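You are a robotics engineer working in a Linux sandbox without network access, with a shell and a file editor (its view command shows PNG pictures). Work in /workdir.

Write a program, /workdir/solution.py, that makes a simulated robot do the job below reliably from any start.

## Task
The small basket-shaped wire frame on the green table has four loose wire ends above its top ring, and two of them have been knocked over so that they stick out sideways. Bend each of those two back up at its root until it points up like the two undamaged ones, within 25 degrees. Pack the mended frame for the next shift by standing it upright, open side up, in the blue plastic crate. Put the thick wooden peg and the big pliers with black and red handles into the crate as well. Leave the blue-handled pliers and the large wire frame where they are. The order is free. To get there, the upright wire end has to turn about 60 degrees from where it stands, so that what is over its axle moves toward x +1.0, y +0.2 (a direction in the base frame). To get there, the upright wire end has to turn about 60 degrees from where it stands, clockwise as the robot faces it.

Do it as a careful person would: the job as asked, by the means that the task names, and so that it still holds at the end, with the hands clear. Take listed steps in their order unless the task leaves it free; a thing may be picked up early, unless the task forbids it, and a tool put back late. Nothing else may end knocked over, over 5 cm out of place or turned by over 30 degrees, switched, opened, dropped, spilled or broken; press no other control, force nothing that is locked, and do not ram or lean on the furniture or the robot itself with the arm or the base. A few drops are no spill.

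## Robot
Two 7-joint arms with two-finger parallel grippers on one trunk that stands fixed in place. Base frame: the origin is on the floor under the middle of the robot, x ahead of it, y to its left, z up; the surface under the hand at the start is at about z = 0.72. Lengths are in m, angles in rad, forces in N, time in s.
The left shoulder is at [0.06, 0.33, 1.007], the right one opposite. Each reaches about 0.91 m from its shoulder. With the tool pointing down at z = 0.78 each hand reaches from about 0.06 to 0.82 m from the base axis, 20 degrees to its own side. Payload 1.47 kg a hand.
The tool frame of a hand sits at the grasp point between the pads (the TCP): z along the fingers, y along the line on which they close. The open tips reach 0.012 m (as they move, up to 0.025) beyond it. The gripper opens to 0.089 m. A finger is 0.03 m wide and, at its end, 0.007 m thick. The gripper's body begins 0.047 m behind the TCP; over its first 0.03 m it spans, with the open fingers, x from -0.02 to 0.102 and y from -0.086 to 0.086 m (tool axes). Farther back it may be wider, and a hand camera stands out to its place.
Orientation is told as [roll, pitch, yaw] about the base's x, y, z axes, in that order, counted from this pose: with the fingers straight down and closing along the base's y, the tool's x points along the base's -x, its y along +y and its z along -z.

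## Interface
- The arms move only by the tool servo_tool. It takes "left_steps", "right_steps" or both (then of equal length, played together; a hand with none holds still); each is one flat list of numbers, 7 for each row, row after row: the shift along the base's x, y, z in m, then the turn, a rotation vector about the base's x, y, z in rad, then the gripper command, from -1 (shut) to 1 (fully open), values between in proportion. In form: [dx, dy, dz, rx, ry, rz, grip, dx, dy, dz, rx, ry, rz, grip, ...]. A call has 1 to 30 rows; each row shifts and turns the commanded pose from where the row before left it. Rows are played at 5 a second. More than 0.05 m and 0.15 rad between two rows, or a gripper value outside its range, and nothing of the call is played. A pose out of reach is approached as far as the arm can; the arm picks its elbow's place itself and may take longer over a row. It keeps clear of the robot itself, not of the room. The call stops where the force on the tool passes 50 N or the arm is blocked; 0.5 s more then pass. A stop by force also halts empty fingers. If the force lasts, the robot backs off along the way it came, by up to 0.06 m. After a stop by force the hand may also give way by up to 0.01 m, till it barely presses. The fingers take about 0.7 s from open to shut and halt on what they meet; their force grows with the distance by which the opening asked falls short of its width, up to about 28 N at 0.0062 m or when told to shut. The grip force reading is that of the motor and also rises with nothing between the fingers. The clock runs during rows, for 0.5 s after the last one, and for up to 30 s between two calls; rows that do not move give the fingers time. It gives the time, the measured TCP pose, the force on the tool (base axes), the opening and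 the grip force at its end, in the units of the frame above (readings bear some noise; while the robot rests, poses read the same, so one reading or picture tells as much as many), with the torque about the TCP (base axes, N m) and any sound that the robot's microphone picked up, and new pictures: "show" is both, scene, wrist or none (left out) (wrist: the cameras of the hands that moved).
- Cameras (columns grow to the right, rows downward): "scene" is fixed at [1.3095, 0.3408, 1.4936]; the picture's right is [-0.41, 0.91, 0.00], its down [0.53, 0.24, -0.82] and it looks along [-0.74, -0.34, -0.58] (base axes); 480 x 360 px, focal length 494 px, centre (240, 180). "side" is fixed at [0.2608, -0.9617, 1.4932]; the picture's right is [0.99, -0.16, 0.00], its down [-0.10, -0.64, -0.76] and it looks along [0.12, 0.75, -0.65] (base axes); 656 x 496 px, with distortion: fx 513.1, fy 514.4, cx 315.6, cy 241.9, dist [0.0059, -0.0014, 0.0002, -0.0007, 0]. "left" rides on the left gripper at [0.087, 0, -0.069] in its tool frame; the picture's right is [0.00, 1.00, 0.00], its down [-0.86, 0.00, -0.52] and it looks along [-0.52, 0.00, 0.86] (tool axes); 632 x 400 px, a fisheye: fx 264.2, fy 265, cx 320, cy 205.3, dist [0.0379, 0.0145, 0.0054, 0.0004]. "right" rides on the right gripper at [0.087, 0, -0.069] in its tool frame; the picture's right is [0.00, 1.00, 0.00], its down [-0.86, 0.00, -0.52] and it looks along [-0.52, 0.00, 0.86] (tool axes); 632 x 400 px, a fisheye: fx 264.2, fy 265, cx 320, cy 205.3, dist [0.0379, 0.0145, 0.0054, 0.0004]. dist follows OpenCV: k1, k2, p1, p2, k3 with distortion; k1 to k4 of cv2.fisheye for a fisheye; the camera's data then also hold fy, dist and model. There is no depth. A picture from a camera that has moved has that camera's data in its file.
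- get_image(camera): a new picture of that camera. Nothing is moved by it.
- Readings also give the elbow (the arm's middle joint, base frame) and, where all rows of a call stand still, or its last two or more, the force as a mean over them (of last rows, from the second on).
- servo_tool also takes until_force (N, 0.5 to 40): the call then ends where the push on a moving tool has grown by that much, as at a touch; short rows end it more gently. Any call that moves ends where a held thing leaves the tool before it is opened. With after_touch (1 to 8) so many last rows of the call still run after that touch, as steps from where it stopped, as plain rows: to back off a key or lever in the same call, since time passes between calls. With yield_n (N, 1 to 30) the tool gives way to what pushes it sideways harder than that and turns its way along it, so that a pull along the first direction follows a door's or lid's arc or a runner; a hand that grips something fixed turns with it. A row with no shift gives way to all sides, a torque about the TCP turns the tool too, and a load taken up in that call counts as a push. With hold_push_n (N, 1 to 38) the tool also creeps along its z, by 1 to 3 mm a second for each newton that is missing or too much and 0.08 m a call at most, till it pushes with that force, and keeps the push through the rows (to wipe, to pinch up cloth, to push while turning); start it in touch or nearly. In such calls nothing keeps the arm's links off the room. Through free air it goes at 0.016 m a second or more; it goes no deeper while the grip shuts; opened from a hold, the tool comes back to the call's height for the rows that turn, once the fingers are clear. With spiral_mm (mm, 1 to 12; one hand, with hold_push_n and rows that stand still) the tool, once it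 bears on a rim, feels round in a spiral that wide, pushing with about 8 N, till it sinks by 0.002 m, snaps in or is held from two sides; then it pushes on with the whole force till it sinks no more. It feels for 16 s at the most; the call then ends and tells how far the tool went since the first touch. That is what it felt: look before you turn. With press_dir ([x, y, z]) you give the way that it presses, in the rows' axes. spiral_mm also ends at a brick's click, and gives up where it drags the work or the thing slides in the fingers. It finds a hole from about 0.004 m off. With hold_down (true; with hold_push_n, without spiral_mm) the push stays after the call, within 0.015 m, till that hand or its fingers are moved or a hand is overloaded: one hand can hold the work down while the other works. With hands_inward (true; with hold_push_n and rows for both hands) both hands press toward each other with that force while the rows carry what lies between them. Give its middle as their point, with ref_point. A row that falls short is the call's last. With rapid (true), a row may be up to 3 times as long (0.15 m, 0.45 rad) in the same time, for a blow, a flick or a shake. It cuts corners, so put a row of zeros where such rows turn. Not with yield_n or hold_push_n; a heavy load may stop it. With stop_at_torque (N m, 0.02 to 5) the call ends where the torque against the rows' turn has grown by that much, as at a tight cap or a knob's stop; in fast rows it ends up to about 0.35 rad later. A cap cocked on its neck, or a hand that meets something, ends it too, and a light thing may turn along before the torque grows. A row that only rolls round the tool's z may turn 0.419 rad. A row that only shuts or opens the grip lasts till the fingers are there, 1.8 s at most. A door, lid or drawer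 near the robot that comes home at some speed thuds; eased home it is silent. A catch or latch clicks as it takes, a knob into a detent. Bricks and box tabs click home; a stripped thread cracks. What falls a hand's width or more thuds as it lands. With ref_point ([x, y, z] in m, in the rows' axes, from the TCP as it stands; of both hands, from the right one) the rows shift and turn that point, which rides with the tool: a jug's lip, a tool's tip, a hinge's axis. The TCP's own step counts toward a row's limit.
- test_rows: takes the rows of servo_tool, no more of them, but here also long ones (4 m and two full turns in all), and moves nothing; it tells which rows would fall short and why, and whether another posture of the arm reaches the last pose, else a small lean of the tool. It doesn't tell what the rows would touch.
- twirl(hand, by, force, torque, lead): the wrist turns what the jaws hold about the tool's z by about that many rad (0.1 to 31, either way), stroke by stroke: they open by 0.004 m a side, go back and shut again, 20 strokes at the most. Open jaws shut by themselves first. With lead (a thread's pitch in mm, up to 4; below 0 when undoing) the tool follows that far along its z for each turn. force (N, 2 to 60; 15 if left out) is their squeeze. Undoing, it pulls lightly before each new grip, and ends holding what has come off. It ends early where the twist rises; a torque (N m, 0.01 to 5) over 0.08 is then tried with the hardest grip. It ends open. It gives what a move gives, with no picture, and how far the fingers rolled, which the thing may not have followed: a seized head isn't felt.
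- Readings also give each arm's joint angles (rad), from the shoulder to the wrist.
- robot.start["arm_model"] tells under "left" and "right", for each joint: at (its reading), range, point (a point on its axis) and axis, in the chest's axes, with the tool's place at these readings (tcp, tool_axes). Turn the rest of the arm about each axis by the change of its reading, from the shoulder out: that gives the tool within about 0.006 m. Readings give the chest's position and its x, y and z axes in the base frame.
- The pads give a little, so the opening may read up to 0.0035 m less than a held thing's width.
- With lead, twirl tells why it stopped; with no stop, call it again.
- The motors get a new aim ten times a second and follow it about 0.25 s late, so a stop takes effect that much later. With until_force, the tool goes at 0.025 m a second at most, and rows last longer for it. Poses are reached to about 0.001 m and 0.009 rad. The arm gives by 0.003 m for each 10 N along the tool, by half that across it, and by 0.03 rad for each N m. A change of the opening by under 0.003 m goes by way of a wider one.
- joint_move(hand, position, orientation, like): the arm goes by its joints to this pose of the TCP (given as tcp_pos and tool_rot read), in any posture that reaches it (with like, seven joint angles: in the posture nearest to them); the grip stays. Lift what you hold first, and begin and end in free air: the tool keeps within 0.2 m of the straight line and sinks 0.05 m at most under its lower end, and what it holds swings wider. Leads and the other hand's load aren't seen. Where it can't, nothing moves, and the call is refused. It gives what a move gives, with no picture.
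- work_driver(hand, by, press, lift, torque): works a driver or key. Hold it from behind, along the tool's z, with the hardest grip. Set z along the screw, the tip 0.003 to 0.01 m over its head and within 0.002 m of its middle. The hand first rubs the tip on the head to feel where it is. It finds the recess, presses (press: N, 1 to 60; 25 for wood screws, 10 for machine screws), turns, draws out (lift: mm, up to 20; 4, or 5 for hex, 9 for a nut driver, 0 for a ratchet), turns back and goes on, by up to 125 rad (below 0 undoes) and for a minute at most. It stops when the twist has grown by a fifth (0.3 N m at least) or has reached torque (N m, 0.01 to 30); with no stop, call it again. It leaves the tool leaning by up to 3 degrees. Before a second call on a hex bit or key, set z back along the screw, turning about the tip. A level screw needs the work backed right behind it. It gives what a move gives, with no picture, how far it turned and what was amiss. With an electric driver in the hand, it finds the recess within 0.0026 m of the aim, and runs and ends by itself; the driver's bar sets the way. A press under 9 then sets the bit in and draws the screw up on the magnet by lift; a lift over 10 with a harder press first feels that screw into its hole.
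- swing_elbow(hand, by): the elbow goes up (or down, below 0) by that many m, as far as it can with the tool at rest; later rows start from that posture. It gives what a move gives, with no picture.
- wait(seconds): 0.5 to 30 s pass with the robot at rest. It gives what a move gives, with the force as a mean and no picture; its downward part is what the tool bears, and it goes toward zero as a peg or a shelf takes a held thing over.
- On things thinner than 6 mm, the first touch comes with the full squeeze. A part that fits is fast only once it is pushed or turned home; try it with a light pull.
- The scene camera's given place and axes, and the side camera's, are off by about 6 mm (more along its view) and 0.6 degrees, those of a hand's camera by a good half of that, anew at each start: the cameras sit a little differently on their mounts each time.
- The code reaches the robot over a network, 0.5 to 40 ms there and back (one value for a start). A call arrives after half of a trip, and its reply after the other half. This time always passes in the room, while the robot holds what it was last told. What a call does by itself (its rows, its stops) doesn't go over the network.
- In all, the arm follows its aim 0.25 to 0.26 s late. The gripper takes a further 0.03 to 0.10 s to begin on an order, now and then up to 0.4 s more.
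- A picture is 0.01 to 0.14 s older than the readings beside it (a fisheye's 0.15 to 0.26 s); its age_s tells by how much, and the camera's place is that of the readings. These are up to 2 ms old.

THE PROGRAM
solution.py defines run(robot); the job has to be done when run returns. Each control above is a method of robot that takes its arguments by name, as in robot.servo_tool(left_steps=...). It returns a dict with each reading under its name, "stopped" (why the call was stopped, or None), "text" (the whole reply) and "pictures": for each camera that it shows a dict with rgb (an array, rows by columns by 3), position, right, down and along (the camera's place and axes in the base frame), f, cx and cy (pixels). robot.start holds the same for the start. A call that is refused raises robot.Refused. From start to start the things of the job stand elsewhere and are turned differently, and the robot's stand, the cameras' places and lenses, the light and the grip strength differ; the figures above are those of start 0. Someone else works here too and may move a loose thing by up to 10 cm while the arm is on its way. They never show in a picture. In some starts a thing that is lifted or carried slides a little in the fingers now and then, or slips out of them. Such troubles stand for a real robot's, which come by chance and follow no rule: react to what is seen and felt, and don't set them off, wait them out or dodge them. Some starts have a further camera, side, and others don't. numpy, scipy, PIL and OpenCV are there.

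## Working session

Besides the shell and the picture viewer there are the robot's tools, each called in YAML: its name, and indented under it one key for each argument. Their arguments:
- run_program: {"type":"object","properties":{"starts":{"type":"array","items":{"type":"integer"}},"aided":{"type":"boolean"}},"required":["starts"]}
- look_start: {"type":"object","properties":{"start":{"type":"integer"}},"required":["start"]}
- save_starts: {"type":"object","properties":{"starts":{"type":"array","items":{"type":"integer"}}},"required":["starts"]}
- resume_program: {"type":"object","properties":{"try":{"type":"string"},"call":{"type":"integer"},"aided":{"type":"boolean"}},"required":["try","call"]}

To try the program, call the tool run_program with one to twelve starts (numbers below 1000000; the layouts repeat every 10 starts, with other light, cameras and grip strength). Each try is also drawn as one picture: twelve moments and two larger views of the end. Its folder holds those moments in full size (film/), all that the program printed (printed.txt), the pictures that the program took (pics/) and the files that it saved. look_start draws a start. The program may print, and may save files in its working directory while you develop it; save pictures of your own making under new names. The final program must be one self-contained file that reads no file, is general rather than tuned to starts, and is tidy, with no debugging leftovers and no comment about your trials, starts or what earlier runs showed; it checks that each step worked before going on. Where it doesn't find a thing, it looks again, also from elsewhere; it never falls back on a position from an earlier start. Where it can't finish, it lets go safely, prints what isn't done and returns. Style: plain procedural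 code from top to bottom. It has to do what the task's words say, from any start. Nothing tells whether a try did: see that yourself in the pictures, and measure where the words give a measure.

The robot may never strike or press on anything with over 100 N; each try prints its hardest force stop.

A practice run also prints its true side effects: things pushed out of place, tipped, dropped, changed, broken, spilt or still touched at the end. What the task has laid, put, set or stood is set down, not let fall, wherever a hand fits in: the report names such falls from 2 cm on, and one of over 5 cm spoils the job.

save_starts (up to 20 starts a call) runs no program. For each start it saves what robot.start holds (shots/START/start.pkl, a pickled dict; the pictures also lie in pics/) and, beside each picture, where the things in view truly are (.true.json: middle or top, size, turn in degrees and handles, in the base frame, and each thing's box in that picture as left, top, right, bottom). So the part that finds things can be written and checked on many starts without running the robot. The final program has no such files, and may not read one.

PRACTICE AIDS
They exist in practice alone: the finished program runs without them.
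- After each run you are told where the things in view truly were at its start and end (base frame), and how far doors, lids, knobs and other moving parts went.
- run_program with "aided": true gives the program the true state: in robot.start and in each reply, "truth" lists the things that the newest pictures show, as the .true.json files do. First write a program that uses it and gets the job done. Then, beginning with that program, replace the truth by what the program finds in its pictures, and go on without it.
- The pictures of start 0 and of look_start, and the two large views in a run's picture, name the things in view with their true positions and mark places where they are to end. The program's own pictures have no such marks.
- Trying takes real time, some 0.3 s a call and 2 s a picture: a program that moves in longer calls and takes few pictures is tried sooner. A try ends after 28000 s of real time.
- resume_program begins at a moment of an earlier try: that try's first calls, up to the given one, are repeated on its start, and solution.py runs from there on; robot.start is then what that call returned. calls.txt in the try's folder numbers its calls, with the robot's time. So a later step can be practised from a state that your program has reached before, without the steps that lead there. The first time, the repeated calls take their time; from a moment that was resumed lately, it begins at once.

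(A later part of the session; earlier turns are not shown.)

```bash
cd /workdir && sed -n 1,345p p4_job.py
```

```text
# ---------------------------------------------------------------- looking

FINDERS = {"frame": find_rings, "peg": find_peg, "pliers": find_pliers}
ENOUGH = {"crate": 0.9, "big frame": 0.35, "frame": 0.6, "peg": 0.7, "pliers": 0.62}
MIDDLE, EXTENT, CELL = np.array([0.55, 0.0, TABLE]), np.array([0.4, 0.8]), 0.005
# Where a hand looks out from: x, y to its own side, z, yaw to its own side.
LOOKOUTS = ((0.5, 0.0, 1.12, 0.0), (0.42, 0.42, 1.15, 0.5), (0.45, 0.2, 1.15, 1.57), (0.32, 0.5, 1.15, 2.2),
            (0.64, 0.15, 1.1, 0.3), (0.3, 0.05, 1.1, 0.0))


def hands():
    """The hand on the crate's side, and the other one."""
    return ("right", "left") if "crate" in SEEN and SEEN["crate"]["at"][1] < 0 else ("left", "right")


def use(robot, hand):
    """Get the other arm out of the way, and this one ready."""
    other = "left" if hand == "right" else "right"
    unwind(robot, other)
    park(robot, other)
    unwind(robot, hand)


def look(robot, hand):
    """Take a picture with a hand's camera; one with a clear view of the table votes on where the cloth is bare."""
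    NOW.update(robot.wait(seconds=0.5))   # a picture is older than the readings
    pose = pose_now(hand)
    pic = robot.get_image(camera=hand)["pictures"][hand]
    pic = prepare(pic, pose[:3], axes_of(pose), NOW[hand + "_grip_width"])
    if hand in HELD and HELD[hand][0] == "frame":   # its wires would cut up the crate's outline
        pic["blue"] = cv2.morphologyEx(pic["blue"], cv2.MORPH_CLOSE, np.ones((21, 21), np.uint8))
    elif hand in HELD:
        load = project(pic, pose[:3] + load_points(hand) @ axes_of(pose).T)
        cv2.fillConvexPoly(pic["valid"], cv2.convexHull(load.astype(np.int32)), 0)
    elif pose[2] > 0.96 and not in_crate(pose[:3]):
        pixels = project(pic, CLOTH["grid"])
        bare, shown = (ndimage.minimum_filter(sample(layer, pixels), 5) > 0.5
                       for layer in (pic["green"] * (ndimage.maximum_filter(pic["ridge"], 3) < 0.06), pic["valid"]))
        CLOTH["votes"] += (bare - 0.3 * shown) / np.sum((CLOTH["grid"] - pic["position"]) ** 2, -1)
    return pic


def look_out(robot, hand, lookout):
    x, y, z, yaw = lookout
    use(robot, hand)
    travel(robot, hand, make_pose((x, SIDE[hand] * y, z), SIDE[hand] * yaw), exact=False)
    return look(robot, hand)


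def look_down(robot, hand, at, z, yaws, short=0.0, tried=()):
    """Look from over a place (or short of it), as far as the arm reaches and with a yaw not yet tried if it can.

    Gives the picture and the yaw.
    """
    inward = (shoulder(hand) - at) * (1, 1, 0)
    inward /= np.linalg.norm(inward)
    options = []
    for yaw, pull, rise in itertools.product(yaws, np.arange(0, 0.3, 0.03), (0, 0.04, 0.1)):
        place = (at[0], at[1], z + rise) + pull * inward - short * heading(yaw)
        cost = 0.1 * (pull + rise) + 0.1 * sum(np.cos(yaw - old) > 0.6 for old in tried)
        options.append(([make_pose(place, yaw)], cost, None))
    pose = first_reachable(robot, ranked(hand, options, hand_points(OPEN), wanted=0.04))["poses"][0]
    travel(robot, hand, pose, exact=False)
    return look(robot, hand), pose[3]


def floor_at(point):
    return TABLE + CRATE_FLOOR * in_crate(point)


def find(name, pic, centre, half):
    """The peg, the pliers or the small frame near a place in a picture, or None."""
    thing = FINDERS[name](pic, centre, half, floor_at(centre))
    if thing["score"] > 0.3 and floor_at(thing["at"]) != thing["at"][2]:
        thing = FINDERS[name](pic, thing["at"], 0.04, floor_at(thing["at"]))
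    if thing["score"] < ENOUGH[name]:
        return None
    if name == "frame":
        thing["yaw"], thing["leans"], thing["sure"] = find_ends([(pic, thing["foot"])])
    return thing


def survey(robot):
    """Find roughly where everything is."""
    for lookout, hand in [(LOOKOUTS[0], "left"), (LOOKOUTS[1], "right"), *itertools.product(LOOKOUTS, SIDE)]:
        pic = look_out(robot, hand, lookout)
        found = {name: find(name, pic, MIDDLE, EXTENT) for name in FINDERS if name not in SEEN}
        if "crate" not in SEEN:
            found["crate"] = find_crate(pic)
        elif "big frame" not in SEEN and hand == hands()[1]:
            found["big frame"] = find_big_frame(pic)
        SEEN.update({name: thing for name, thing in found.items() if thing and thing["score"] >= ENOUGH[name]})
        if len(SEEN) == len(ENOUGH):
            break
    if "crate" not in SEEN:
        raise Lost("no picture shows the crate")
    locate_crate(robot)
    for name in ("frame", "peg"):
        if name in SEEN:
            locate(robot, name)
    return True


def search(robot, name, doubted=None):
    """Look for a lost thing from all lookouts; a place that is doubted counts only if there is no other."""
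    found = None
    for hand, lookout in itertools.product(hands(), LOOKOUTS):
        found = find(name, look_out(robot, hand, lookout), MIDDLE, EXTENT) or found
        if found and (doubted is None or apart(found["at"], doubted) > 0.06):
            break
    if not found:
        raise Lost(f"no picture shows the {name}")
    return found


def locate_crate(robot):
    """Measure the crate from two opposite sides, so that the camera's errors cancel."""
    hand, fits, tried = hands()[0], [], []
    use(robot, hand)
    for turns in ([1.57, -1.57], [1.57, -1.57], [0.5, -0.5, 2.6, -2.6], [0.5, -0.5, 2.6, -2.6]):
        pic, yaw = look_down(robot, hand, SEEN["crate"]["at"], 1.1, SEEN["crate"]["yaw"] + np.array(turns), 0.0, tried)
        tried.append(yaw)
        crate = find_crate(pic)
        if crate["score"] >= ENOUGH["crate"]:
            fits = [fit for fit in fits if apart(fit["at"], crate["at"]) < 0.035] + [crate]
            SEEN["crate"] = {key: np.mean([fit[key] for fit in fits], 0) for key in crate}
        if len(fits) == 2:
            break
    if not fits:
        raise Lost("the crate could not be measured")


def locate(robot, name):
    """Measure a thing from close by; of the frame also how its wire ends stand, from two to four sides."""
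    guess, tried, views, misses = SEEN.get(name) or search(robot, name), [], [], 0
    for _ in range(10):
        packer, helper = hands()
        near = in_crate(guess["at"]) or apart(guess["at"], shoulder(packer)) < 0.76
        hand = packer if near else helper
        use(robot, hand)
        yaws = guess["yaw"] + np.pi / 4 + circle(4) if name == "frame" else circle(12)
        pic, yaw = look_down(robot, hand, guess["at"], 0.98, yaws, 0.05 * (name == "frame" or misses > 0), tried)
        tried.append(yaw)
        thing = find(name, pic, guess["at"], 0.2)
        if thing is None:
            misses += 1
            if misses == 6:
                break
            if misses == 3:
                guess, tried, views = search(robot, name, guess["at"]), [], []
            continue
        moved = apart(thing["at"], guess["at"])
        guess = SEEN[name] = thing
        CLOTH["votes"][gap(CLOTH["grid"], set(SEEN) - {name}) < 0.035] = 1000   # nothing else lies there
        if moved > (0.02 if views else 0.05):
            tried, views = [], []
        elif name != "frame":
            return
        else:
            views.append((pic, thing["foot"]))
            thing["at"][:2] = np.mean([foot[:2] for _, foot in views], 0)
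            thing["yaw"], thing["leans"], thing["sure"] = find_ends(views)
            if len(views) == 4 or (len(views) > 1 and thing["sure"] > 0.1):
                return
    raise Lost(f"the {name} could not be measured")


def confirm(robot, hand, name):
    """Make sure that a thing still is where it was measured; give the small shift that this picture suggests."""
    thing = SEEN[name]
    again = FINDERS[name](look(robot, hand), thing["at"], 0.04, thing["at"][2])
    if (again["score"] < ENOUGH[name] - 0.3 or apart(again["at"], thing["at"]) > 0.02
            or abs(np.sin(again.get("yaw", thing["yaw"]) - thing["yaw"])) > 0.15):
        raise Failed(f"the picture no longer shows the {name} in place")
    shift = (again["at"] - thing["at"]) * (0.5 if name == "frame" else 1.0)
    if name == "pliers":   # lengthwise, a close view is less sure
        shift -= 0.6 * (shift @ heading(thing["yaw"])) * heading(thing["yaw"])
    thing["at"] = thing["at"] + shift
    return shift


# ---------------------------------------------------------------- picking up

def grasp_options(grip, thing):
    """Poses that grip a thing, with their costs."""
    at, yaw = thing["at"], thing["yaw"]
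    if grip == "ring":
        return [(make_pose(at + (RING_R - 0.002) * heading(azimuth) + (RING_H - 0.013) * UP,
                           azimuth + side * np.pi / 2, np.radians(8), azimuth), 0)
                for azimuth in yaw + np.pi / 4 + circle(4) for side in (-1, 1)]
    if grip in ("both handles", "neck"):   # where the pliers balance, fingertips on the table; or to shut them first
        along, height = (-0.019, 0.02) if grip == "both handles" else (0.02, 0.023)
        return [(make_pose(laid([along, 0], at + height * UP, yaw), yaw + flip), 0.001 * flip)
                for flip in (0, np.pi) if (thing["spread"] > 0.15) == (grip == "neck")]
    if grip == "one handle":
        return [(make_pose(laid(opened([-0.018, side * 0.022], thing["spread"]), at + 0.0245 * UP, yaw),
                           yaw - side * (0.12 + thing["spread"] / 2) + flip), 0.001 * flip)
                for side in (-1, 1) for flip in (0, np.pi)]
    if thing["standing"]:
        leans, aside = ((0, -0.2), 0.0) if grip == "straight" else ((0.26, -0.26, 0.52, -0.52), 0.013)
        return [(make_pose(at + 0.096 * UP + aside * lean * heading(turn), turn, lean, turn), 0.025 * abs(lean))
                for turn in circle(24) for lean in leans]
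    alongs = [0.0] if grip == "straight" else [0.015, 0.03]
    return [(make_pose(laid([along, 0], at + 0.028 * UP, end), end + flip, 10 * along, end), 0.2 * along)
            for along in alongs for end in (yaw, yaw + np.pi) for flip in (0, np.pi)]


def plan_grasp(robot, name):
    """The best way to grip a thing, with the hand on the crate's side if that has room for it.

    Its poses are above the thing, just over it and on it; its label is the grip.
    """
    grips = {"frame": ["ring"], "peg": ["straight", "aslant"], "pliers": ["both handles", "neck", "one handle"]}[name]
    skip = ("basket",) if name == "frame" else (name,)
    for least, hand, grip in itertools.product((0.008, 0.002, -0.005), hands(), grips):
        options = []
        for pose, cost in grasp_options(grip, SEEN[name]):
            back = -axes_of(pose)[:, 2] if name == "peg" else UP
            options.append(([shifted(pose, by * back) for by in (0.09, 0.03, 0.0)], cost, grip))
        plans = [plan for plan in ranked(hand, options, hand_points(GRIPS[grip][0]), skip) if plan["room"] > least]
        if plans:
            use(robot, hand)
            plan = first_reachable(robot, plans, needed=False)
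            if plan:
                above = plan["poses"][0]
                asides = [([shifted(above, 0.03 * heading(a))], 0.005, None) for a in circle(12)] + [([above], 0, None)]
                plan["poses"][0] = ranked(hand, asides, hand_points(OPEN), skip, wanted=0.02)[0]["poses"][0]
                return plan
    raise Failed(f"neither hand gets at the {name}")


def pick(robot, name):
    """Pick a thing up; pliers that gape are only pressed shut."""
    plan = plan_grasp(robot, name)
    hand, (above, over, on), (opening, least, most) = plan["hand"], plan["poses"], GRIPS[plan["label"]]
    travel(robot, hand, above)
    shift = confirm(robot, hand, name)
    over, on = shifted(over, shift), shifted(on, shift)
    set_fingers(robot, hand, opening)
    if glide(robot, hand, [over], until_force=6) or glide(robot, hand, [on], 0.003, until_force=5):
        if pose_now(hand)[2] > on[2] + 0.005:
            SNAGS.append(on)
            raise Failed(f"the hand met something on its way to the {name}")
    if name == "frame":
        confirm(robot, hand, name)
    if name == "pliers" and pliers_shown(look(robot, hand), SEEN[name]) < 0.65:
        raise Failed("the picture does not show the pliers between the fingers")
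    set_fingers(robot, hand, *np.arange(opening - 0.008, least, -0.008))
    width = set_fingers(robot, hand, 0.0)
    if plan["label"] == "neck":
        get_clear(robot)
        return
    if not least < width < most:
        raise Failed(f"the fingers missed the {name}")
    HELD[hand] = name, SEEN.pop(name), pose_now(hand), width
    move(robot, hand, on + (over - on) * LIFT / (over - on)[2], 0.008, exact=False)


# ---------------------------------------------------------------- putting down

def carried_to(hand, at, turn):
    """The hand's pose that sets what it holds at a place, turned about the vertical."""
    _, thing, pose, _ = HELD[hand]
    spin = turned(turn * UP)
    return np.array([*(at + spin @ (pose[:3] - thing["at"])), pose[3] + turn, *(spin[:2, :2] @ pose[4:])])


def crate_spots(hand):
    """Places in the crate, turns and costs: peg in a near corner, frame at the far end, pliers across between them."""
    name, thing, pose, _ = HELD[hand]
    crate = SEEN["crate"]
    if name == "pliers":
        best = (-0.06 - 0.07 * thing["spread"], 0)
        places = plane(best, (0.036, 0.018), 0.006, 0)
        turns = crate["yaw"] - thing["yaw"] + np.array([np.pi / 2, -np.pi / 2])
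    elif name == "frame":
        places, best = plane((0.03, 0), (0.06, 0.03), 0.01, 0), (0.075, 0)
        turns = crate["yaw"] - pose[3] + circle(8)
    elif thing["standing"]:
        places, best = plane((-0.07, 0), (0.07, 0.09), 0.01, 0), (-0.13, 0.04)
        turns = crate["yaw"] - pose[3] + circle(4)
    else:
        places, best = plane((-0.05, 0), (0.06, 0.06), 0.01, 0), (-0.11, 0)
        turns = crate["yaw"] - thing["yaw"] + circle(4)
    weights = (0.7, 0.5) if name == "peg" and not seen_in_crate("pliers") else (0.3, 0.02)
    floor = crate["at"] + CRATE_FLOOR * UP
    return [(laid((u, v), floor, crate["yaw"]), turn, np.abs((u - best[0], abs(v) - best[1])) @ weights)
            for u, v, _ in places.reshape(-1, 3) for turn in turns]


def bare_room():
    """For each point of the table's grid, how far the cloth is bare around it."""
    parts, _ = ndimage.label(CLOTH["votes"] <= 0)
    bare = (parts == 0) | (np.bincount(parts.ravel()) < 80)[parts]
    return ndimage.distance_transform_edt(np.pad(bare, 1))[1:-1, 1:-1] * CELL


def on_cloth(values, points):
    """The values of the table's grid under some points."""
    return ndimage.map_coordinates(values, np.moveaxis((points - CLOTH["grid"][0, 0])[..., :2] / CELL, -1, 0), order=0)


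def table_spots(name, thing):
    """Free places on the table that both hands reach, with turns and costs, best first."""
    room = bare_room()
    places = CLOTH["grid"][::4, ::4][room[::4, ::4] > 0.03]
    beyond = np.maximum(*(apart(places.T, shoulder(hand)) for hand in SIDE)) - (0.76 if name == "frame" else 0.7)
    places, beyond, spots = places[beyond < 0], beyond[beyond < 0], []
    for turn in wrap(circle(18)) if name != "peg" or not thing["standing"] else [0.0]:
        points = places[:, None] + (outline(name, thing) - thing["at"])[::2] @ turned(turn * UP).T
        free = on_cloth(room, points[:, points[0, :, 2] < TABLE + 0.06]).min(1)
        clear = np.min([gap(points + rise * UP, (name,)).min(1) for rise in (0, 0.1, 0.125)], 0)
        costs = (0.5 * np.maximum(0.1 - free, 0) + 0.5 * np.maximum(0.08 - clear, 0)
                 + 0.2 * np.maximum(beyond + 0.04, 0) + 0.02 * np.linalg.norm(places - thing["at"], axis=1)
                 + 0.005 * abs(turn) * (name == "pliers"))
        fits = np.minimum(free, clear) > (0.012 if name == "frame" else 0.022)
        spots += [(at, turn, cost) for at, cost in zip(places[fits], costs[fits])]
    return sorted(spots, key=lambda spot: spot[2])


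def carry(robot, hand, goal):
    """Take what a hand holds to a pose, low and over bare cloth for as much of the way as can be."""
    start, load = pose_now(hand), load_points(hand)
    room = np.minimum(bare_room(), gap(CLOTH["grid"] + 0.02 * UP))

    def risk(way):
        poses = poses_along(start, way)
        height = poses[:, 2] - min(start[2], goal[2])
        free = on_cloth(room, poses[:, None, :3] + load[::3] @ np.swapaxes(axes_of(poses), 1, 2)).min(1)
        sweeps = (height < 0.04) & (free < 0.008) & (HELD[hand][0] != "pliers")   # should it slide down
        return np.sum(0.05 + height + 3 * np.maximum(0.06 + 0.2 * height - free, 0) + sweeps)

    points = np.vstack([hand_points(HELD[hand][3]), load])
    stops = plane((start + goal) / 2, np.abs(goal - start)[:2] / 2 + 0.1, 0.02, 0).reshape(-1, 3)
    plain = way_to(hand, goal)
    ways = [[np.array([*at[:2], start[2], *first[3:]]), np.array([*at[:2], goal[2], *second[3:]]), goal]
            for at in [start, *stops[on_cloth(room, stops) > 0.012]]
            for first, second in ((start, start), (start, goal), (goal, goal))]
    risks = np.array([risk(way) for way in ways]) / risk(plain)
    for wanted, share in ((0.02, 1.0), (0.008, 0.6)):   # a tight way has to be much the lesser risk
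        for i in np.argsort(risks)[:np.sum(risks < share)]:
            poses = poses_along(start, ways[i])
            if for_hand(hand, poses)[1] > 0 and all(keeps_clear(some, (start, goal), points, wanted)
```

```bash
cd /workdir && sed -n 346,642p p4_job.py; cat hv.py; cat build.sh; cat ed.py
```

```text
                                                    for some in (poses[::4], poses)):
                return follow(robot, hand, ways[i])
    return follow(robot, hand, plain)


def confirm_crate(robot, hand):
    """Make sure, from above it, that the crate still stands where it was measured."""
    crate, pose = SEEN["crate"], pose_now(hand)
    if find_crate(look(robot, hand), crate)["score"] < 0.9:
        with contextlib.suppress(Lost):
            locate_crate(robot)
        if apart(crate["at"], SEEN["crate"]["at"]) > 0.018 or abs(crate["yaw"] - SEEN["crate"]["yaw"]) > 0.08:
            SEEN["crate"]["doubted"] = True
            raise Failed("the pictures no longer show the crate in place")
        SEEN["crate"] = crate
        travel(robot, hand, pose)


def release_opening(hand):
    name, _, _, width = HELD[hand]
    return min(width + (0.03 if name == "frame" else 0.018), OPEN)


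def plan_put(robot, hand, spots, room=0.0):
    """The best of some spots with so much room for what a hand holds, or None; the poses are above it and on it."""
    name, thing, *_ = HELD[hand]
    options = []
    for at, turn, cost in spots:
        pose = carried_to(hand, at, turn)
        height = CRATE_H + (0.035 if name == "frame" else 0.06) if in_crate(at) else LIFT
        options.append(([shifted(pose, (height + thing.get("droop", 0)) * UP), pose], cost, (at, turn)))
    points = np.vstack([hand_points(release_opening(hand)), load_points(hand)])
    plans = [plan for plan in ranked(hand, options, points) if plan["room"] > room]
    if not plans and name == "peg" and not thing["standing"]:   # it may lie on the pliers
        plans = [plan for plan in ranked(hand, options, points, ("pliers",)) if plan["room"] > room]
    return first_reachable(robot, plans, needed=False)


def put(robot, hand, spots=(), room=0.0):
    """Set what a hand holds down at the best of some spots, or else on the table, and draw the hand back."""
    name, thing, *_ = HELD[hand]
    release = release_opening(hand)
    plan = plan_put(robot, hand, spots, room) or plan_put(robot, hand, table_spots(name, thing)[:400])
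    if not plan:
        raise Failed(f"there is no place for the {name}")
    (above, down), (at, turn) = plan["poses"], plan["label"]
    carry(robot, hand, above)
    if in_crate(at):
        confirm_crate(robot, hand)
        low = shifted(down, (LIFT + thing.get("droop", 0)) * UP)
        if glide(robot, hand, [low], until_force=5) and pose_now(hand)[2] > low[2] + 0.02:
            thing["droop"] = pose_now(hand)[2] - down[2]   # it may hang that much lower than it did
            SEEN["crate"]["doubted"] = True
            raise Failed(f"the {name} met something on the way into the crate")
    if not glide(robot, hand, [shifted(down, -0.02 * UP)], 0.002, until_force=3):
        raise Failed(f"the {name} did not come to rest")
    del HELD[hand]
    SEEN[name] = dict(thing, at=at, yaw=thing["yaw"] + turn)
    set_fingers(robot, hand, release)
    move(robot, hand, shifted(pose_now(hand), 0.04 * UP), 0.015, exact=False)
    move(robot, hand, shifted(down, max(above[2] - down[2], 0.11) * UP), exact=False)
    set_fingers(robot, hand, OPEN)


def put_aside(robot):
    """Set what is held down on the table."""
    for hand in list(HELD):
        put(robot, hand)


def get_clear(robot):
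    """After a mishap: lift both hands clear, and open those that hold nothing."""
    for hand in SIDE:
        if hand not in HELD and ASKED[hand] < 0.035:
            set_fingers(robot, hand, min(NOW[hand + "_grip_width"] + 0.025, OPEN))
        pose = pose_now(hand)
        if pose[2] < 0.95:
            back = backed(pose, 0.075)
            glide(robot, hand, [back, shifted(back, max(0.95 - back[2], 0) * UP)], 0.02)
        straighten(robot, hand)
        if hand not in HELD and ASKED[hand] < OPEN:
            set_fingers(robot, hand, OPEN)


# ---------------------------------------------------------------- bending

def pinch_poses(frame, index, leans, skew, across, flip):
    """Poses that hold a wire end at each of some leans, with one of the PINCHES."""
    azimuth = frame["yaw"] + index * np.pi / 2
    root, axle = frame["at"] + RING_R * heading(azimuth) + (RING_H + 0.002) * UP, heading(azimuth + np.pi / 2)
    wire, inward = end_direction(azimuth, [leans, leans - np.pi / 2])
    y = flip * (np.cos(skew) * axle + np.sin(skew) * inward)
    z = -np.cos(across) * wire - np.sin(across) * (np.cos(skew) * inward - np.sin(skew) * axle)
    return poses_of(root + 0.041 * wire, np.stack([np.cross(y, z), y, z], -1))


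def stroke_plans(hand, index):
    """Ways to pinch a wire end and swing it up about its root; the poses are before, during and after the stroke."""
    frame, options = SEEN["frame"], []
    swing = frame["leans"][index] - UPRIGHT + GIVE
    leans = frame["leans"][index] - np.linspace(0, swing, int(swing / 0.135) + 2)
    for (skew, across), flip in itertools.product(np.radians(PINCHES), (-1, 1)):
        poses = pinch_poses(frame, index, leans, skew, across, flip)
        steepest = np.hypot(*poses[:, 4:].T).max()
        if steepest < 1.2:
            cost = 0.01 * (steepest + np.cos(skew)) + 0.003 * (hand != hands()[0])
            options.append(([backed(poses[0], 0.075), *poses, backed(poses[-1], 0.075)], cost, None))
    return ranked(hand, options, hand_points(0.036, first=2), (index,), wanted=0.02)


def easy_to_bend(indices, room, spare):
    """Whether each of these wire ends can be bent up in one stroke, with so much room and reach to spare."""
    return all(any(plan["room"] > room and plan["spare"] > spare for hand in hands() for plan in stroke_plans(hand, i))
               for i in indices)


def bending_spots(indices):
    """The best spots on the table where the frame's bent ends are easy to get at."""
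    frame, spots = SEEN["frame"], []
    free = table_spots("frame", frame)[:1500]
    for room, spare in ((0.018, 0.018), (0.012, 0.008)):
        for at, turn, cost in free:
            SEEN["frame"] = dict(frame, at=at, yaw=frame["yaw"] + turn)
            if len(spots) < 12 and easy_to_bend(indices, room, spare):
                spots.append((at, turn, cost))
        if spots:
            break
    SEEN["frame"] = frame
    return spots


def bend(robot, index):
    """One stroke on a wire end."""
    plans = max(([plan for plan in stroke_plans(hand, index) if plan["room"] > 0.003] for hand in hands()),
                key=lambda plans: plans[0]["merit"] if plans else -1)
    if not plans:
        raise Failed("there is no room to bend a wire end")
    hand = plans[0]["hand"]
    use(robot, hand)
    before, *arc, _ = first_reachable(robot, plans)["poses"]
    SNAGS.append(arc[0])   # should the end stay down, it is taken another way
    travel(robot, hand, before)
    start, *arc = shifted(np.array(arc), confirm(robot, hand, "frame"))
    set_fingers(robot, hand, 0.036)
    move(robot, hand, start, until_force=6)
    confirm(robot, hand, "frame")
    set_fingers(robot, hand, 0.0)
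    stopped = glide(robot, hand, arc, turn=0.149)
    set_fingers(robot, hand, 0.036)
    move(robot, hand, backed(pose_now(hand), 0.075), 0.025, exact=False)
    set_fingers(robot, hand, OPEN)
    if stopped:
        raise Failed("a stroke on a wire end was stopped")


def bent_ends(limit):
    """Numbers of the wire ends that lean out by more than so many degrees, the worst first."""
    off = SEEN["frame"]["leans"] - UPRIGHT
    return [int(i) for i in np.argsort(-off) if off[i] > np.radians(limit)]


# ---------------------------------------------------------------- the job

def attempts(robot, step, count):
    """Repeat a step until it reports that all is well; mishaps are cleared up in between."""
    troubles = []
    for _ in range(count):
        if len(JOLTS) > 2:
            break
        try:
            if step():
                return True
        except (Failed, robot.Refused) as trouble:
            print("Trouble:", trouble)
            troubles.append(str(trouble))
            with contextlib.suppress(Failed, robot.Refused):
                get_clear(robot)
            if isinstance(trouble, Lost) or (troubles.count(str(trouble)) > 3 and not isinstance(trouble, Slipped)):
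                break
    return False


def peg_crowds_relay():
    """Whether the peg takes up the place on the table at which the pliers have to change hands."""
    if not {"peg", "pliers"} <= set(SEEN) or apart(SEEN["pliers"]["at"], shoulder(hands()[0])) < 0.72:
        return False
    cramped = table_spots("pliers", SEEN["pliers"])
    peg = SEEN.pop("peg")
    roomy = table_spots("pliers", SEEN["pliers"])
    SEEN["peg"] = peg
    return not cramped or cramped[0][2] > roomy[0][2] + 0.012


def packed(name):
    """Whether a thing is in the crate, and leaves the frame its place there."""
    if not seen_in_crate(name):
        return False
    if seen_in_crate("frame"):
        return True
    points = outline(name, SEEN[name])
    needed = np.interp(points[:, 2] - TABLE - CRATE_FLOOR, (0, RING_H), (RINGS[-1][0], RING_R)) + 0.007
    return any(np.all(apart(crate_place(points).T, (0.08, v)) > needed) for v in (-0.02, 0, 0.02))


def pack(robot, name):
    """Bring a thing into the crate; by way of the table if only the far hand reaches it, or for a better grip."""
    rooms = itertools.chain([0.007, 0.007, 0.003], itertools.repeat(0.0))

    def step():
        if "doubted" in SEEN["crate"]:
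            put_aside(robot)
            locate_crate(robot)
        if not HELD:
            locate(robot, name)
            if packed(name):
                return True
            pick(robot, name)
        packer = hands()[0]
        if packer in HELD and HELD[packer][0] == name:
            put(robot, packer, crate_spots(packer), next(rooms))
        else:
            put_aside(robot)
    return attempts(robot, step, 16)


def mend(robot):
    """Bend the wire ends up; the frame is first moved to a freer place where the hands lack room."""
    done = []

    def step():
        put_aside(robot)
        locate(robot, "frame")
        bent = bent_ends(10 if done.count("stroke") < 5 else 18)
        if not bent:
            return True
        spots = done.count("move") < 3 and not easy_to_bend(bent, 0.01, 0.004) and bending_spots(bent)
        if spots:
            pick(robot, "frame")
            done.append("move")
            put(robot, *HELD, spots)
        else:
            bend(robot, bent[0])
            done.append("stroke")
    return attempts(robot, step, 14)


def still_to_do(robot):
    """Look into the crate, and list what is not as it should be."""
    undone = []
    for name in ("pliers", "peg", "frame"):
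        if not attempts(robot, lambda: locate(robot, name) or True, 2) or not seen_in_crate(name):
            undone.append(name)
    if "frame" not in SEEN or np.abs(SEEN["frame"]["leans"] - UPRIGHT).max() > np.radians(20):
        undone.append("wire ends")
    return undone


def let_go(robot):
    """Leave both hands empty and clear of everything."""
    with contextlib.suppress(Failed, robot.Refused):
        for hand in list(HELD):
            glide(robot, hand, [shifted(pose_now(hand), (TABLE - pose_now(hand)[2]) * UP)], 0.005, until_force=3)
            HELD.pop(hand)
            set_fingers(robot, hand, min(NOW[hand + "_grip_width"] + 0.02, OPEN))
            get_clear(robot)
        for hand in SIDE:
            park(robot, hand)


def run(robot):
    for store in (NOW, ASKED, SEEN, HELD, CLOTH, SNAGS, JOLTS):
        store.clear()
    NOW.update(robot.start)
    ASKED.update(left=OPEN, right=OPEN)
    CLOTH["grid"] = plane(MIDDLE, EXTENT, CELL, TABLE)
    CLOTH["votes"] = np.zeros(CLOTH["grid"].shape[:2])
    undone = ["pliers", "peg", "wire ends", "frame"]
    attempts(robot, lambda: survey(robot), 2)
    for _ in range(2 if "crate" in SEEN else 0):
        if "pliers" in undone and peg_crowds_relay():
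            pack(robot, "peg")
        pliers_packed = "pliers" not in undone or pack(robot, "pliers")
        if "wire ends" in undone:
            mend(robot)
        if not pliers_packed:   # once the frame is in the crate, a hand has little room beside it
            pack(robot, "pliers")
        if "wire ends" in undone or "frame" in undone:
            pack(robot, "frame")
        if "peg" in undone:
            pack(robot, "peg")
        attempts(robot, lambda: put_aside(robot) or True, 3)
        undone = still_to_do(robot)
        if not undone:
            break
    let_go(robot)
    for name in undone:
        print("Not done:", "the wire ends do not all stand up" if name == "wire ends" else f"packing the {name}")
"""offline state from a final-build try's pictures"""
import sys, glob, json, os, pickle, numpy as np, cv2
from scipy import ndimage
import solution as S
T=.72
def load(p,opening=.089):
    j=json.load(open(p[:-4]+'.json')); pic={k:(np.array(v) if isinstance(v,list) else v) for k,v in j.items()}
    pic['rgb']=cv2.imread(p)[...,::-1].copy()
    C=np.array([[0,1,0],[-0.86,0,-0.52],[-0.52,0,0.86]]); C/=np.linalg.norm(C,axis=1,keepdims=True)
    axes=np.array([pic['right'],pic['down'],pic['along']]).T@C
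    place=pic['position']-axes@np.array([0.087,0,-0.069])
    return S.prepare(pic,place,axes,opening),place,axes
def state(run,upto):
    """votes from the pictures up to a number; the things from the first pictures"""
    S.SEEN.clear(); S.HELD.clear(); S.NOW.update(pickle.load(open('shots/4/start.pkl','rb'))); S.ASKED.update(left=.089,right=.089)
    g=S.CLOTH["grid"]=S.plane(S.MIDDLE,S.EXTENT,S.CELL,T); S.CLOTH["votes"]=np.zeros(g.shape[:2])
    for p in sorted(glob.glob(f'runs/{run}/pics/*.png')):
        n=int(os.path.basename(p)[:3])
        if n==0 or n>upto: continue
        pic,place,_=load(p)
        if 'crate' not in S.SEEN: S.SEEN['crate']=S.find_crate(pic)
        if 'right' in p and 'big frame' not in S.SEEN: S.SEEN['big frame']=S.find_big_frame(pic)
        for name in ('frame','peg'):
            if name not in S.SEEN or (name=='frame' and n in (25,26)):
                t=S.find(name,pic,S.MIDDLE,S.EXTENT)
                if t: S.SEEN[name]=t
        if place[2]>.96 and not S.in_crate(place):
            px=S.project(pic,g)
            bare,shown=(ndimage.minimum_filter(S.sample(l,px),5)>.5 for l in (pic["green"]*(ndimage.maximum_filter(pic["ridge"],3)<.06),pic["valid"]))
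            S.CLOTH["votes"]+=(bare-.3*shown)/np.sum((g-pic["position"])**2,-1)
def draw(room,extra=(),k=3):
    g=S.CLOTH["grid"]; im=np.zeros((*room.shape,3),np.uint8); im[...,1]=np.where(room>0,70+np.minimum(room,.1)*1800,0); im[...,2]=(S.gap(g+.02*S.UP)<0)*200
    im=cv2.resize(im,None,fx=k,fy=k,interpolation=cv2.INTER_NEAREST)
    for pts,c in extra:
        for q in np.reshape(pts,(-1,3)):
            i,j=((q-g[0,0])[:2]/S.CELL*k+k/2).astype(int); cv2.circle(im,(int(j),int(i)),1,c,-1)
    return im
#!/bin/bash
# build.sh dev  -> with logging wrapper; build.sh -> final
cd /workdir
if [ "$1" = dev ]; then cat p1_head.py p2_see.py p3_move.py p4_job.py p5_dev.py > solution.py; else cat p1_head.py p2_see.py p3_move.py p4_job.py > solution.py; fi
python3 -c "import solution" && wc -l solution.py
def sub(f, a, b):
    s = open(f).read()
    assert s.count(a) == 1, (f, a, s.count(a))
    open(f, "w").write(s.replace(a, b))
def between(f, a, b, new):
    s = open(f).read()
    i = s.index(a); j = s.index(b, i)
    open(f, "w").write(s[:i] + new + s[j:])
```

```bash
cd /workdir && ls runs | tail -14; for s in 100 105 107; do echo == $s; cat runs/043_start$s/printed.txt; ls runs/043_start$s; done
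```

```text
042_start97
042_start98
042_start99
043_start100
043_start101
043_start102
043_start103
043_start104
043_start105
043_start106
043_start107
043_start108
043_start109
043_start94
== 100
Trouble: the hand met something on its way to the pliers
Trouble: neither hand gets at the pliers
Trouble: neither hand gets at the pliers
Trouble: neither hand gets at the pliers
Trouble: neither hand gets at the pliers
Trouble: neither hand gets at the pliers
Trouble: neither hand gets at the pliers
Trouble: neither hand gets at the pliers
Trouble: neither hand gets at the pliers
Trouble: neither hand gets at the pliers
Trouble: neither hand gets at the pliers
Trouble: neither hand gets at the pliers
Trouble: neither hand gets at the pliers
Trouble: neither hand gets at the pliers
Trouble: neither hand gets at the pliers
Trouble: neither hand gets at the pliers
Trouble: neither hand gets at the pliers
Not done: packing the pliers
calls.txt
film
film.png
pics
printed.txt
solution.py
== 105
Trouble: the picture does not show the pliers between the fingers
Trouble: neither hand gets at the pliers
Trouble: neither hand gets at the pliers
Trouble: neither hand gets at the pliers
Trouble: neither hand gets at the pliers
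Trouble: neither hand gets at the pliers
Trouble: neither hand gets at the pliers
Trouble: neither hand gets at the pliers
Trouble: neither hand gets at the pliers
Trouble: neither hand gets at the pliers
Trouble: neither hand gets at the pliers
Trouble: neither hand gets at the pliers
Trouble: neither hand gets at the pliers
Trouble: neither hand gets at the pliers
Trouble: neither hand gets at the pliers
Trouble: neither hand gets at the pliers
Trouble: neither hand gets at the pliers
Not done: packing the pliers
calls.txt
film
film.png
pics
printed.txt
solution.py
== 107
Trouble: the hand met something on its way to the pliers
Trouble: the pliers slipped out of the fingers
Trouble: no picture shows the pliers
Trouble: no picture shows the pliers
Trouble: the peg slipped out of the fingers
Trouble: no way for a hand to get there
Trouble: the pliers could not be measured
Trouble: no way for a hand to get there
Trouble: no picture shows the pliers
Trouble: the pliers could not be measured
Trouble: the pliers could not be measured
Not done: packing the pliers
calls.txt
film
film.png
pics
printed.txt
solution.py
```

```bash
cd /workdir && for s in 100 105 107; do echo == $s; cut -c1-170 runs/043_start$s/calls.txt | sed -n 20,70p; done; cat sh.py
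```

```text
== 100
20 34.7 s wait
21 34.7 s get_image
22 35.0 s test_rows
23 41.5 s servo_tool
24 42.5 s wait
25 42.5 s get_image
26 42.8 s test_rows
27 45.9 s servo_tool
28 46.9 s wait
29 46.9 s get_image
30 47.4 s test_rows
31 50.3 s servo_tool
32 51.3 s wait
33 51.3 s get_image
34 56.5 s servo_tool
35 56.7 s test_rows
36 58.2 s servo_tool
37 59.2 s wait
38 59.3 s get_image
39 62.4 s servo_tool
40 65.4 s joint_move
41 65.4 s test_rows
42 67.0 s servo_tool
43 68.0 s wait
44 68.0 s get_image
45 70.1 s servo_tool
46 73.3 s servo_tool
47 75.4 s servo_tool
48 78.0 s servo_tool
49 79.1 s servo_tool
50 79.3 s test_rows
51 80.8 s servo_tool
52 81.8 s wait
53 81.8 s get_image
54 83.6 s test_rows
55 84.6 s servo_tool
56 85.9 s servo_tool
57 86.6 s servo_tool
58 87.6 s wait
59 87.6 s get_image
60 89.6 s test_rows
61 90.3 s servo_tool
62 91.4 s wait
63 91.4 s get_image
64 93.4 s test_rows
65 94.1 s servo_tool
66 95.1 s wait
67 95.2 s get_image
68 97.0 s test_rows
69 97.7 s servo_tool
70 98.8 s wait
== 105
20 36.5 s wait
21 36.5 s get_image
22 36.8 s test_rows
23 42.9 s servo_tool
24 45.4 s servo_tool
25 46.4 s wait
26 46.4 s get_image
27 46.8 s test_rows
28 48.5 s servo_tool
29 49.5 s wait
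30 49.5 s get_image
31 50.0 s test_rows
32 50.8 s servo_tool
33 51.8 s wait
34 51.8 s get_image
35 51.9 s test_rows
36 52.8 s servo_tool
37 53.8 s wait
38 53.8 s get_image
39 54.8 s servo_tool
40 57.7 s servo_tool
41 60.4 s servo_tool
42 62.3 s servo_tool
43 63.0 s servo_tool
44 64.9 s servo_tool
45 65.8 s test_rows
46 72.7 s servo_tool
47 74.4 s servo_tool
48 77.7 s servo_tool
49 84.0 s servo_tool
50 85.0 s wait
51 85.0 s get_image
52 93.3 s servo_tool
53 98.6 s servo_tool
54 99.5 s servo_tool
55 100.6 s servo_tool
56 102.1 s servo_tool
57 103.4 s servo_tool
58 103.6 s test_rows
59 104.5 s servo_tool
60 105.5 s wait
61 105.5 s get_image
62 109.1 s servo_tool
63 109.3 s test_rows
64 115.5 s servo_tool
65 117.4 s servo_tool
66 118.4 s wait
67 118.4 s get_image
68 119.9 s test_rows
69 120.9 s servo_tool
70 127.0 s servo_tool
== 107
20 36.9 s wait
21 36.9 s get_image
22 37.1 s test_rows
23 42.9 s servo_tool
24 43.9 s wait
25 43.9 s get_image
26 47.6 s servo_tool
27 47.9 s test_rows
28 51.3 s servo_tool
29 52.2 s servo_tool
30 53.2 s wait
31 53.2 s get_image
32 54.8 s servo_tool
33 56.9 s servo_tool
34 58.5 s joint_move
35 58.6 s test_rows
36 64.9 s servo_tool
37 66.8 s servo_tool
38 68.1 s servo_tool
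39 69.1 s wait
40 69.1 s get_image
41 70.7 s test_rows
42 71.6 s servo_tool
43 78.5 s servo_tool
44 80.6 s servo_tool
45 82.1 s servo_tool
46 83.1 s wait
47 83.1 s get_image
48 85.1 s servo_tool
49 88.0 s servo_tool
50 90.2 s servo_tool
51 92.8 s servo_tool
52 93.9 s servo_tool
53 94.1 s test_rows
54 95.1 s servo_tool
55 101.2 s servo_tool
56 104.1 s servo_tool
57 104.8 s servo_tool
58 105.8 s wait
59 105.8 s get_image
60 107.6 s test_rows
61 108.5 s servo_tool
62 109.5 s wait
63 109.5 s get_image
64 111.1 s test_rows
65 112.5 s servo_tool
66 113.5 s wait
67 113.5 s get_image
68 115.5 s servo_tool
69 118.4 s servo_tool
70 120.9 s servo_tool
"""sh.py RUN first count [scale]: montage of a final-build try's pictures, with the pliers finder's reading"""
import sys
A=sys.argv[1:]; sys.argv=[sys.argv[0],'none']
exec(open('/workdir/chk.py').read().split('tiles=[]')[0].replace('bak/solution_final_a.py','solution.py'))
ps=[p for p in sorted(glob.glob(f'/workdir/runs/{A[0]}/pics/*.png')) if int(os.path.basename(p)[:3])>=int(A[1])][:int(A[2])]
k=float(A[3]) if len(A)>3 else .8; T=[]
for p in ps:
    pic,place=load(p); t=S.find_pliers(pic,np.array([*place[:2],.72]),.2,.72)
    print(os.path.basename(p),np.round(place,3),(f"pliers {np.round(t['at'][:2],3)} yaw {np.degrees(t['yaw']):.0f} spr {np.degrees(t['spread']):.0f} sc {t['score']:.2f}" if t['score']>.3 else ''))
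    im=cv2.resize(cv2.imread(p),None,fx=k,fy=k,interpolation=cv2.INTER_AREA); cv2.putText(im,os.path.basename(p)[:-4],(5,20),0,0.6,(0,255,255),2); T.append(im)
T+=[T[0]*0]*(-len(T)%3)
cv2.imwrite('/workdir/v/m.png',np.vstack([np.hstack(T[i:i+3]) for i in range(0,len(T),3)]))
```

```bash
cd /workdir && python3 sh.py 043_start105 59 6 0.8; cp v/m.png v/m105.png; python3 sh.py 043_start100 52 6 0.8; cp v/m.png v/m100.png; python3 sh.py 043_start107 58 6 0.8; cp v/m.png v/m107.png
```

```text
062_left.png [0.587 0.287 1.062] 
075_left.png [0.586 0.289 0.979] 
082_right.png [ 0.402 -0.619  0.979] pliers [ 0.407 -0.611] yaw 266 spr 1 sc 0.88
090_right.png [ 0.37  -0.568  0.833] pliers [ 0.402 -0.62 ] yaw 266 spr 1 sc 0.93
096_right.png [ 0.381 -0.595  0.745] pliers [ 0.469 -0.558] yaw 318 spr 19 sc 0.41
107_right.png [ 0.402 -0.616  0.98 ] pliers [ 0.493 -0.615] yaw 292 spr 0 sc 0.88
054_right.png [ 0.387 -0.43   0.834] pliers [ 0.434 -0.466] yaw 262 spr 0 sc 0.93
065_right.png [ 0.378 -0.445  0.98 ] pliers [ 0.465 -0.534] yaw 312 spr 4 sc 0.88
072_right.png [ 0.465 -0.534  1.079] pliers [ 0.464 -0.533] yaw 312 spr 4 sc 0.85
077_right.png [ 0.464 -0.534  1.08 ] pliers [ 0.464 -0.534] yaw 312 spr 4 sc 0.85
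082_right.png [ 0.466 -0.534  1.08 ] pliers [ 0.464 -0.534] yaw 312 spr 4 sc 0.84
086_right.png [ 0.465 -0.534  1.079] pliers [ 0.463 -0.534] yaw 312 spr 4 sc 0.84
072_right.png [ 0.355 -0.538  0.979] pliers [ 0.363 -0.599] yaw 333 spr 31 sc 0.85
077_right.png [ 0.362 -0.599  0.979] pliers [ 0.363 -0.6  ] yaw 333 spr 31 sc 0.84
082_right.png [ 0.336 -0.63   0.835] pliers [ 0.362 -0.601] yaw 333 spr 30 sc 0.87
088_right.png [ 0.336 -0.633  0.744] pliers [ 0.295 -0.605] yaw 315 spr 0 sc 0.35
107_right.png [ 0.245 -0.586  0.98 ] 
111_right.png [ 0.289 -0.561  0.98 ] 
```

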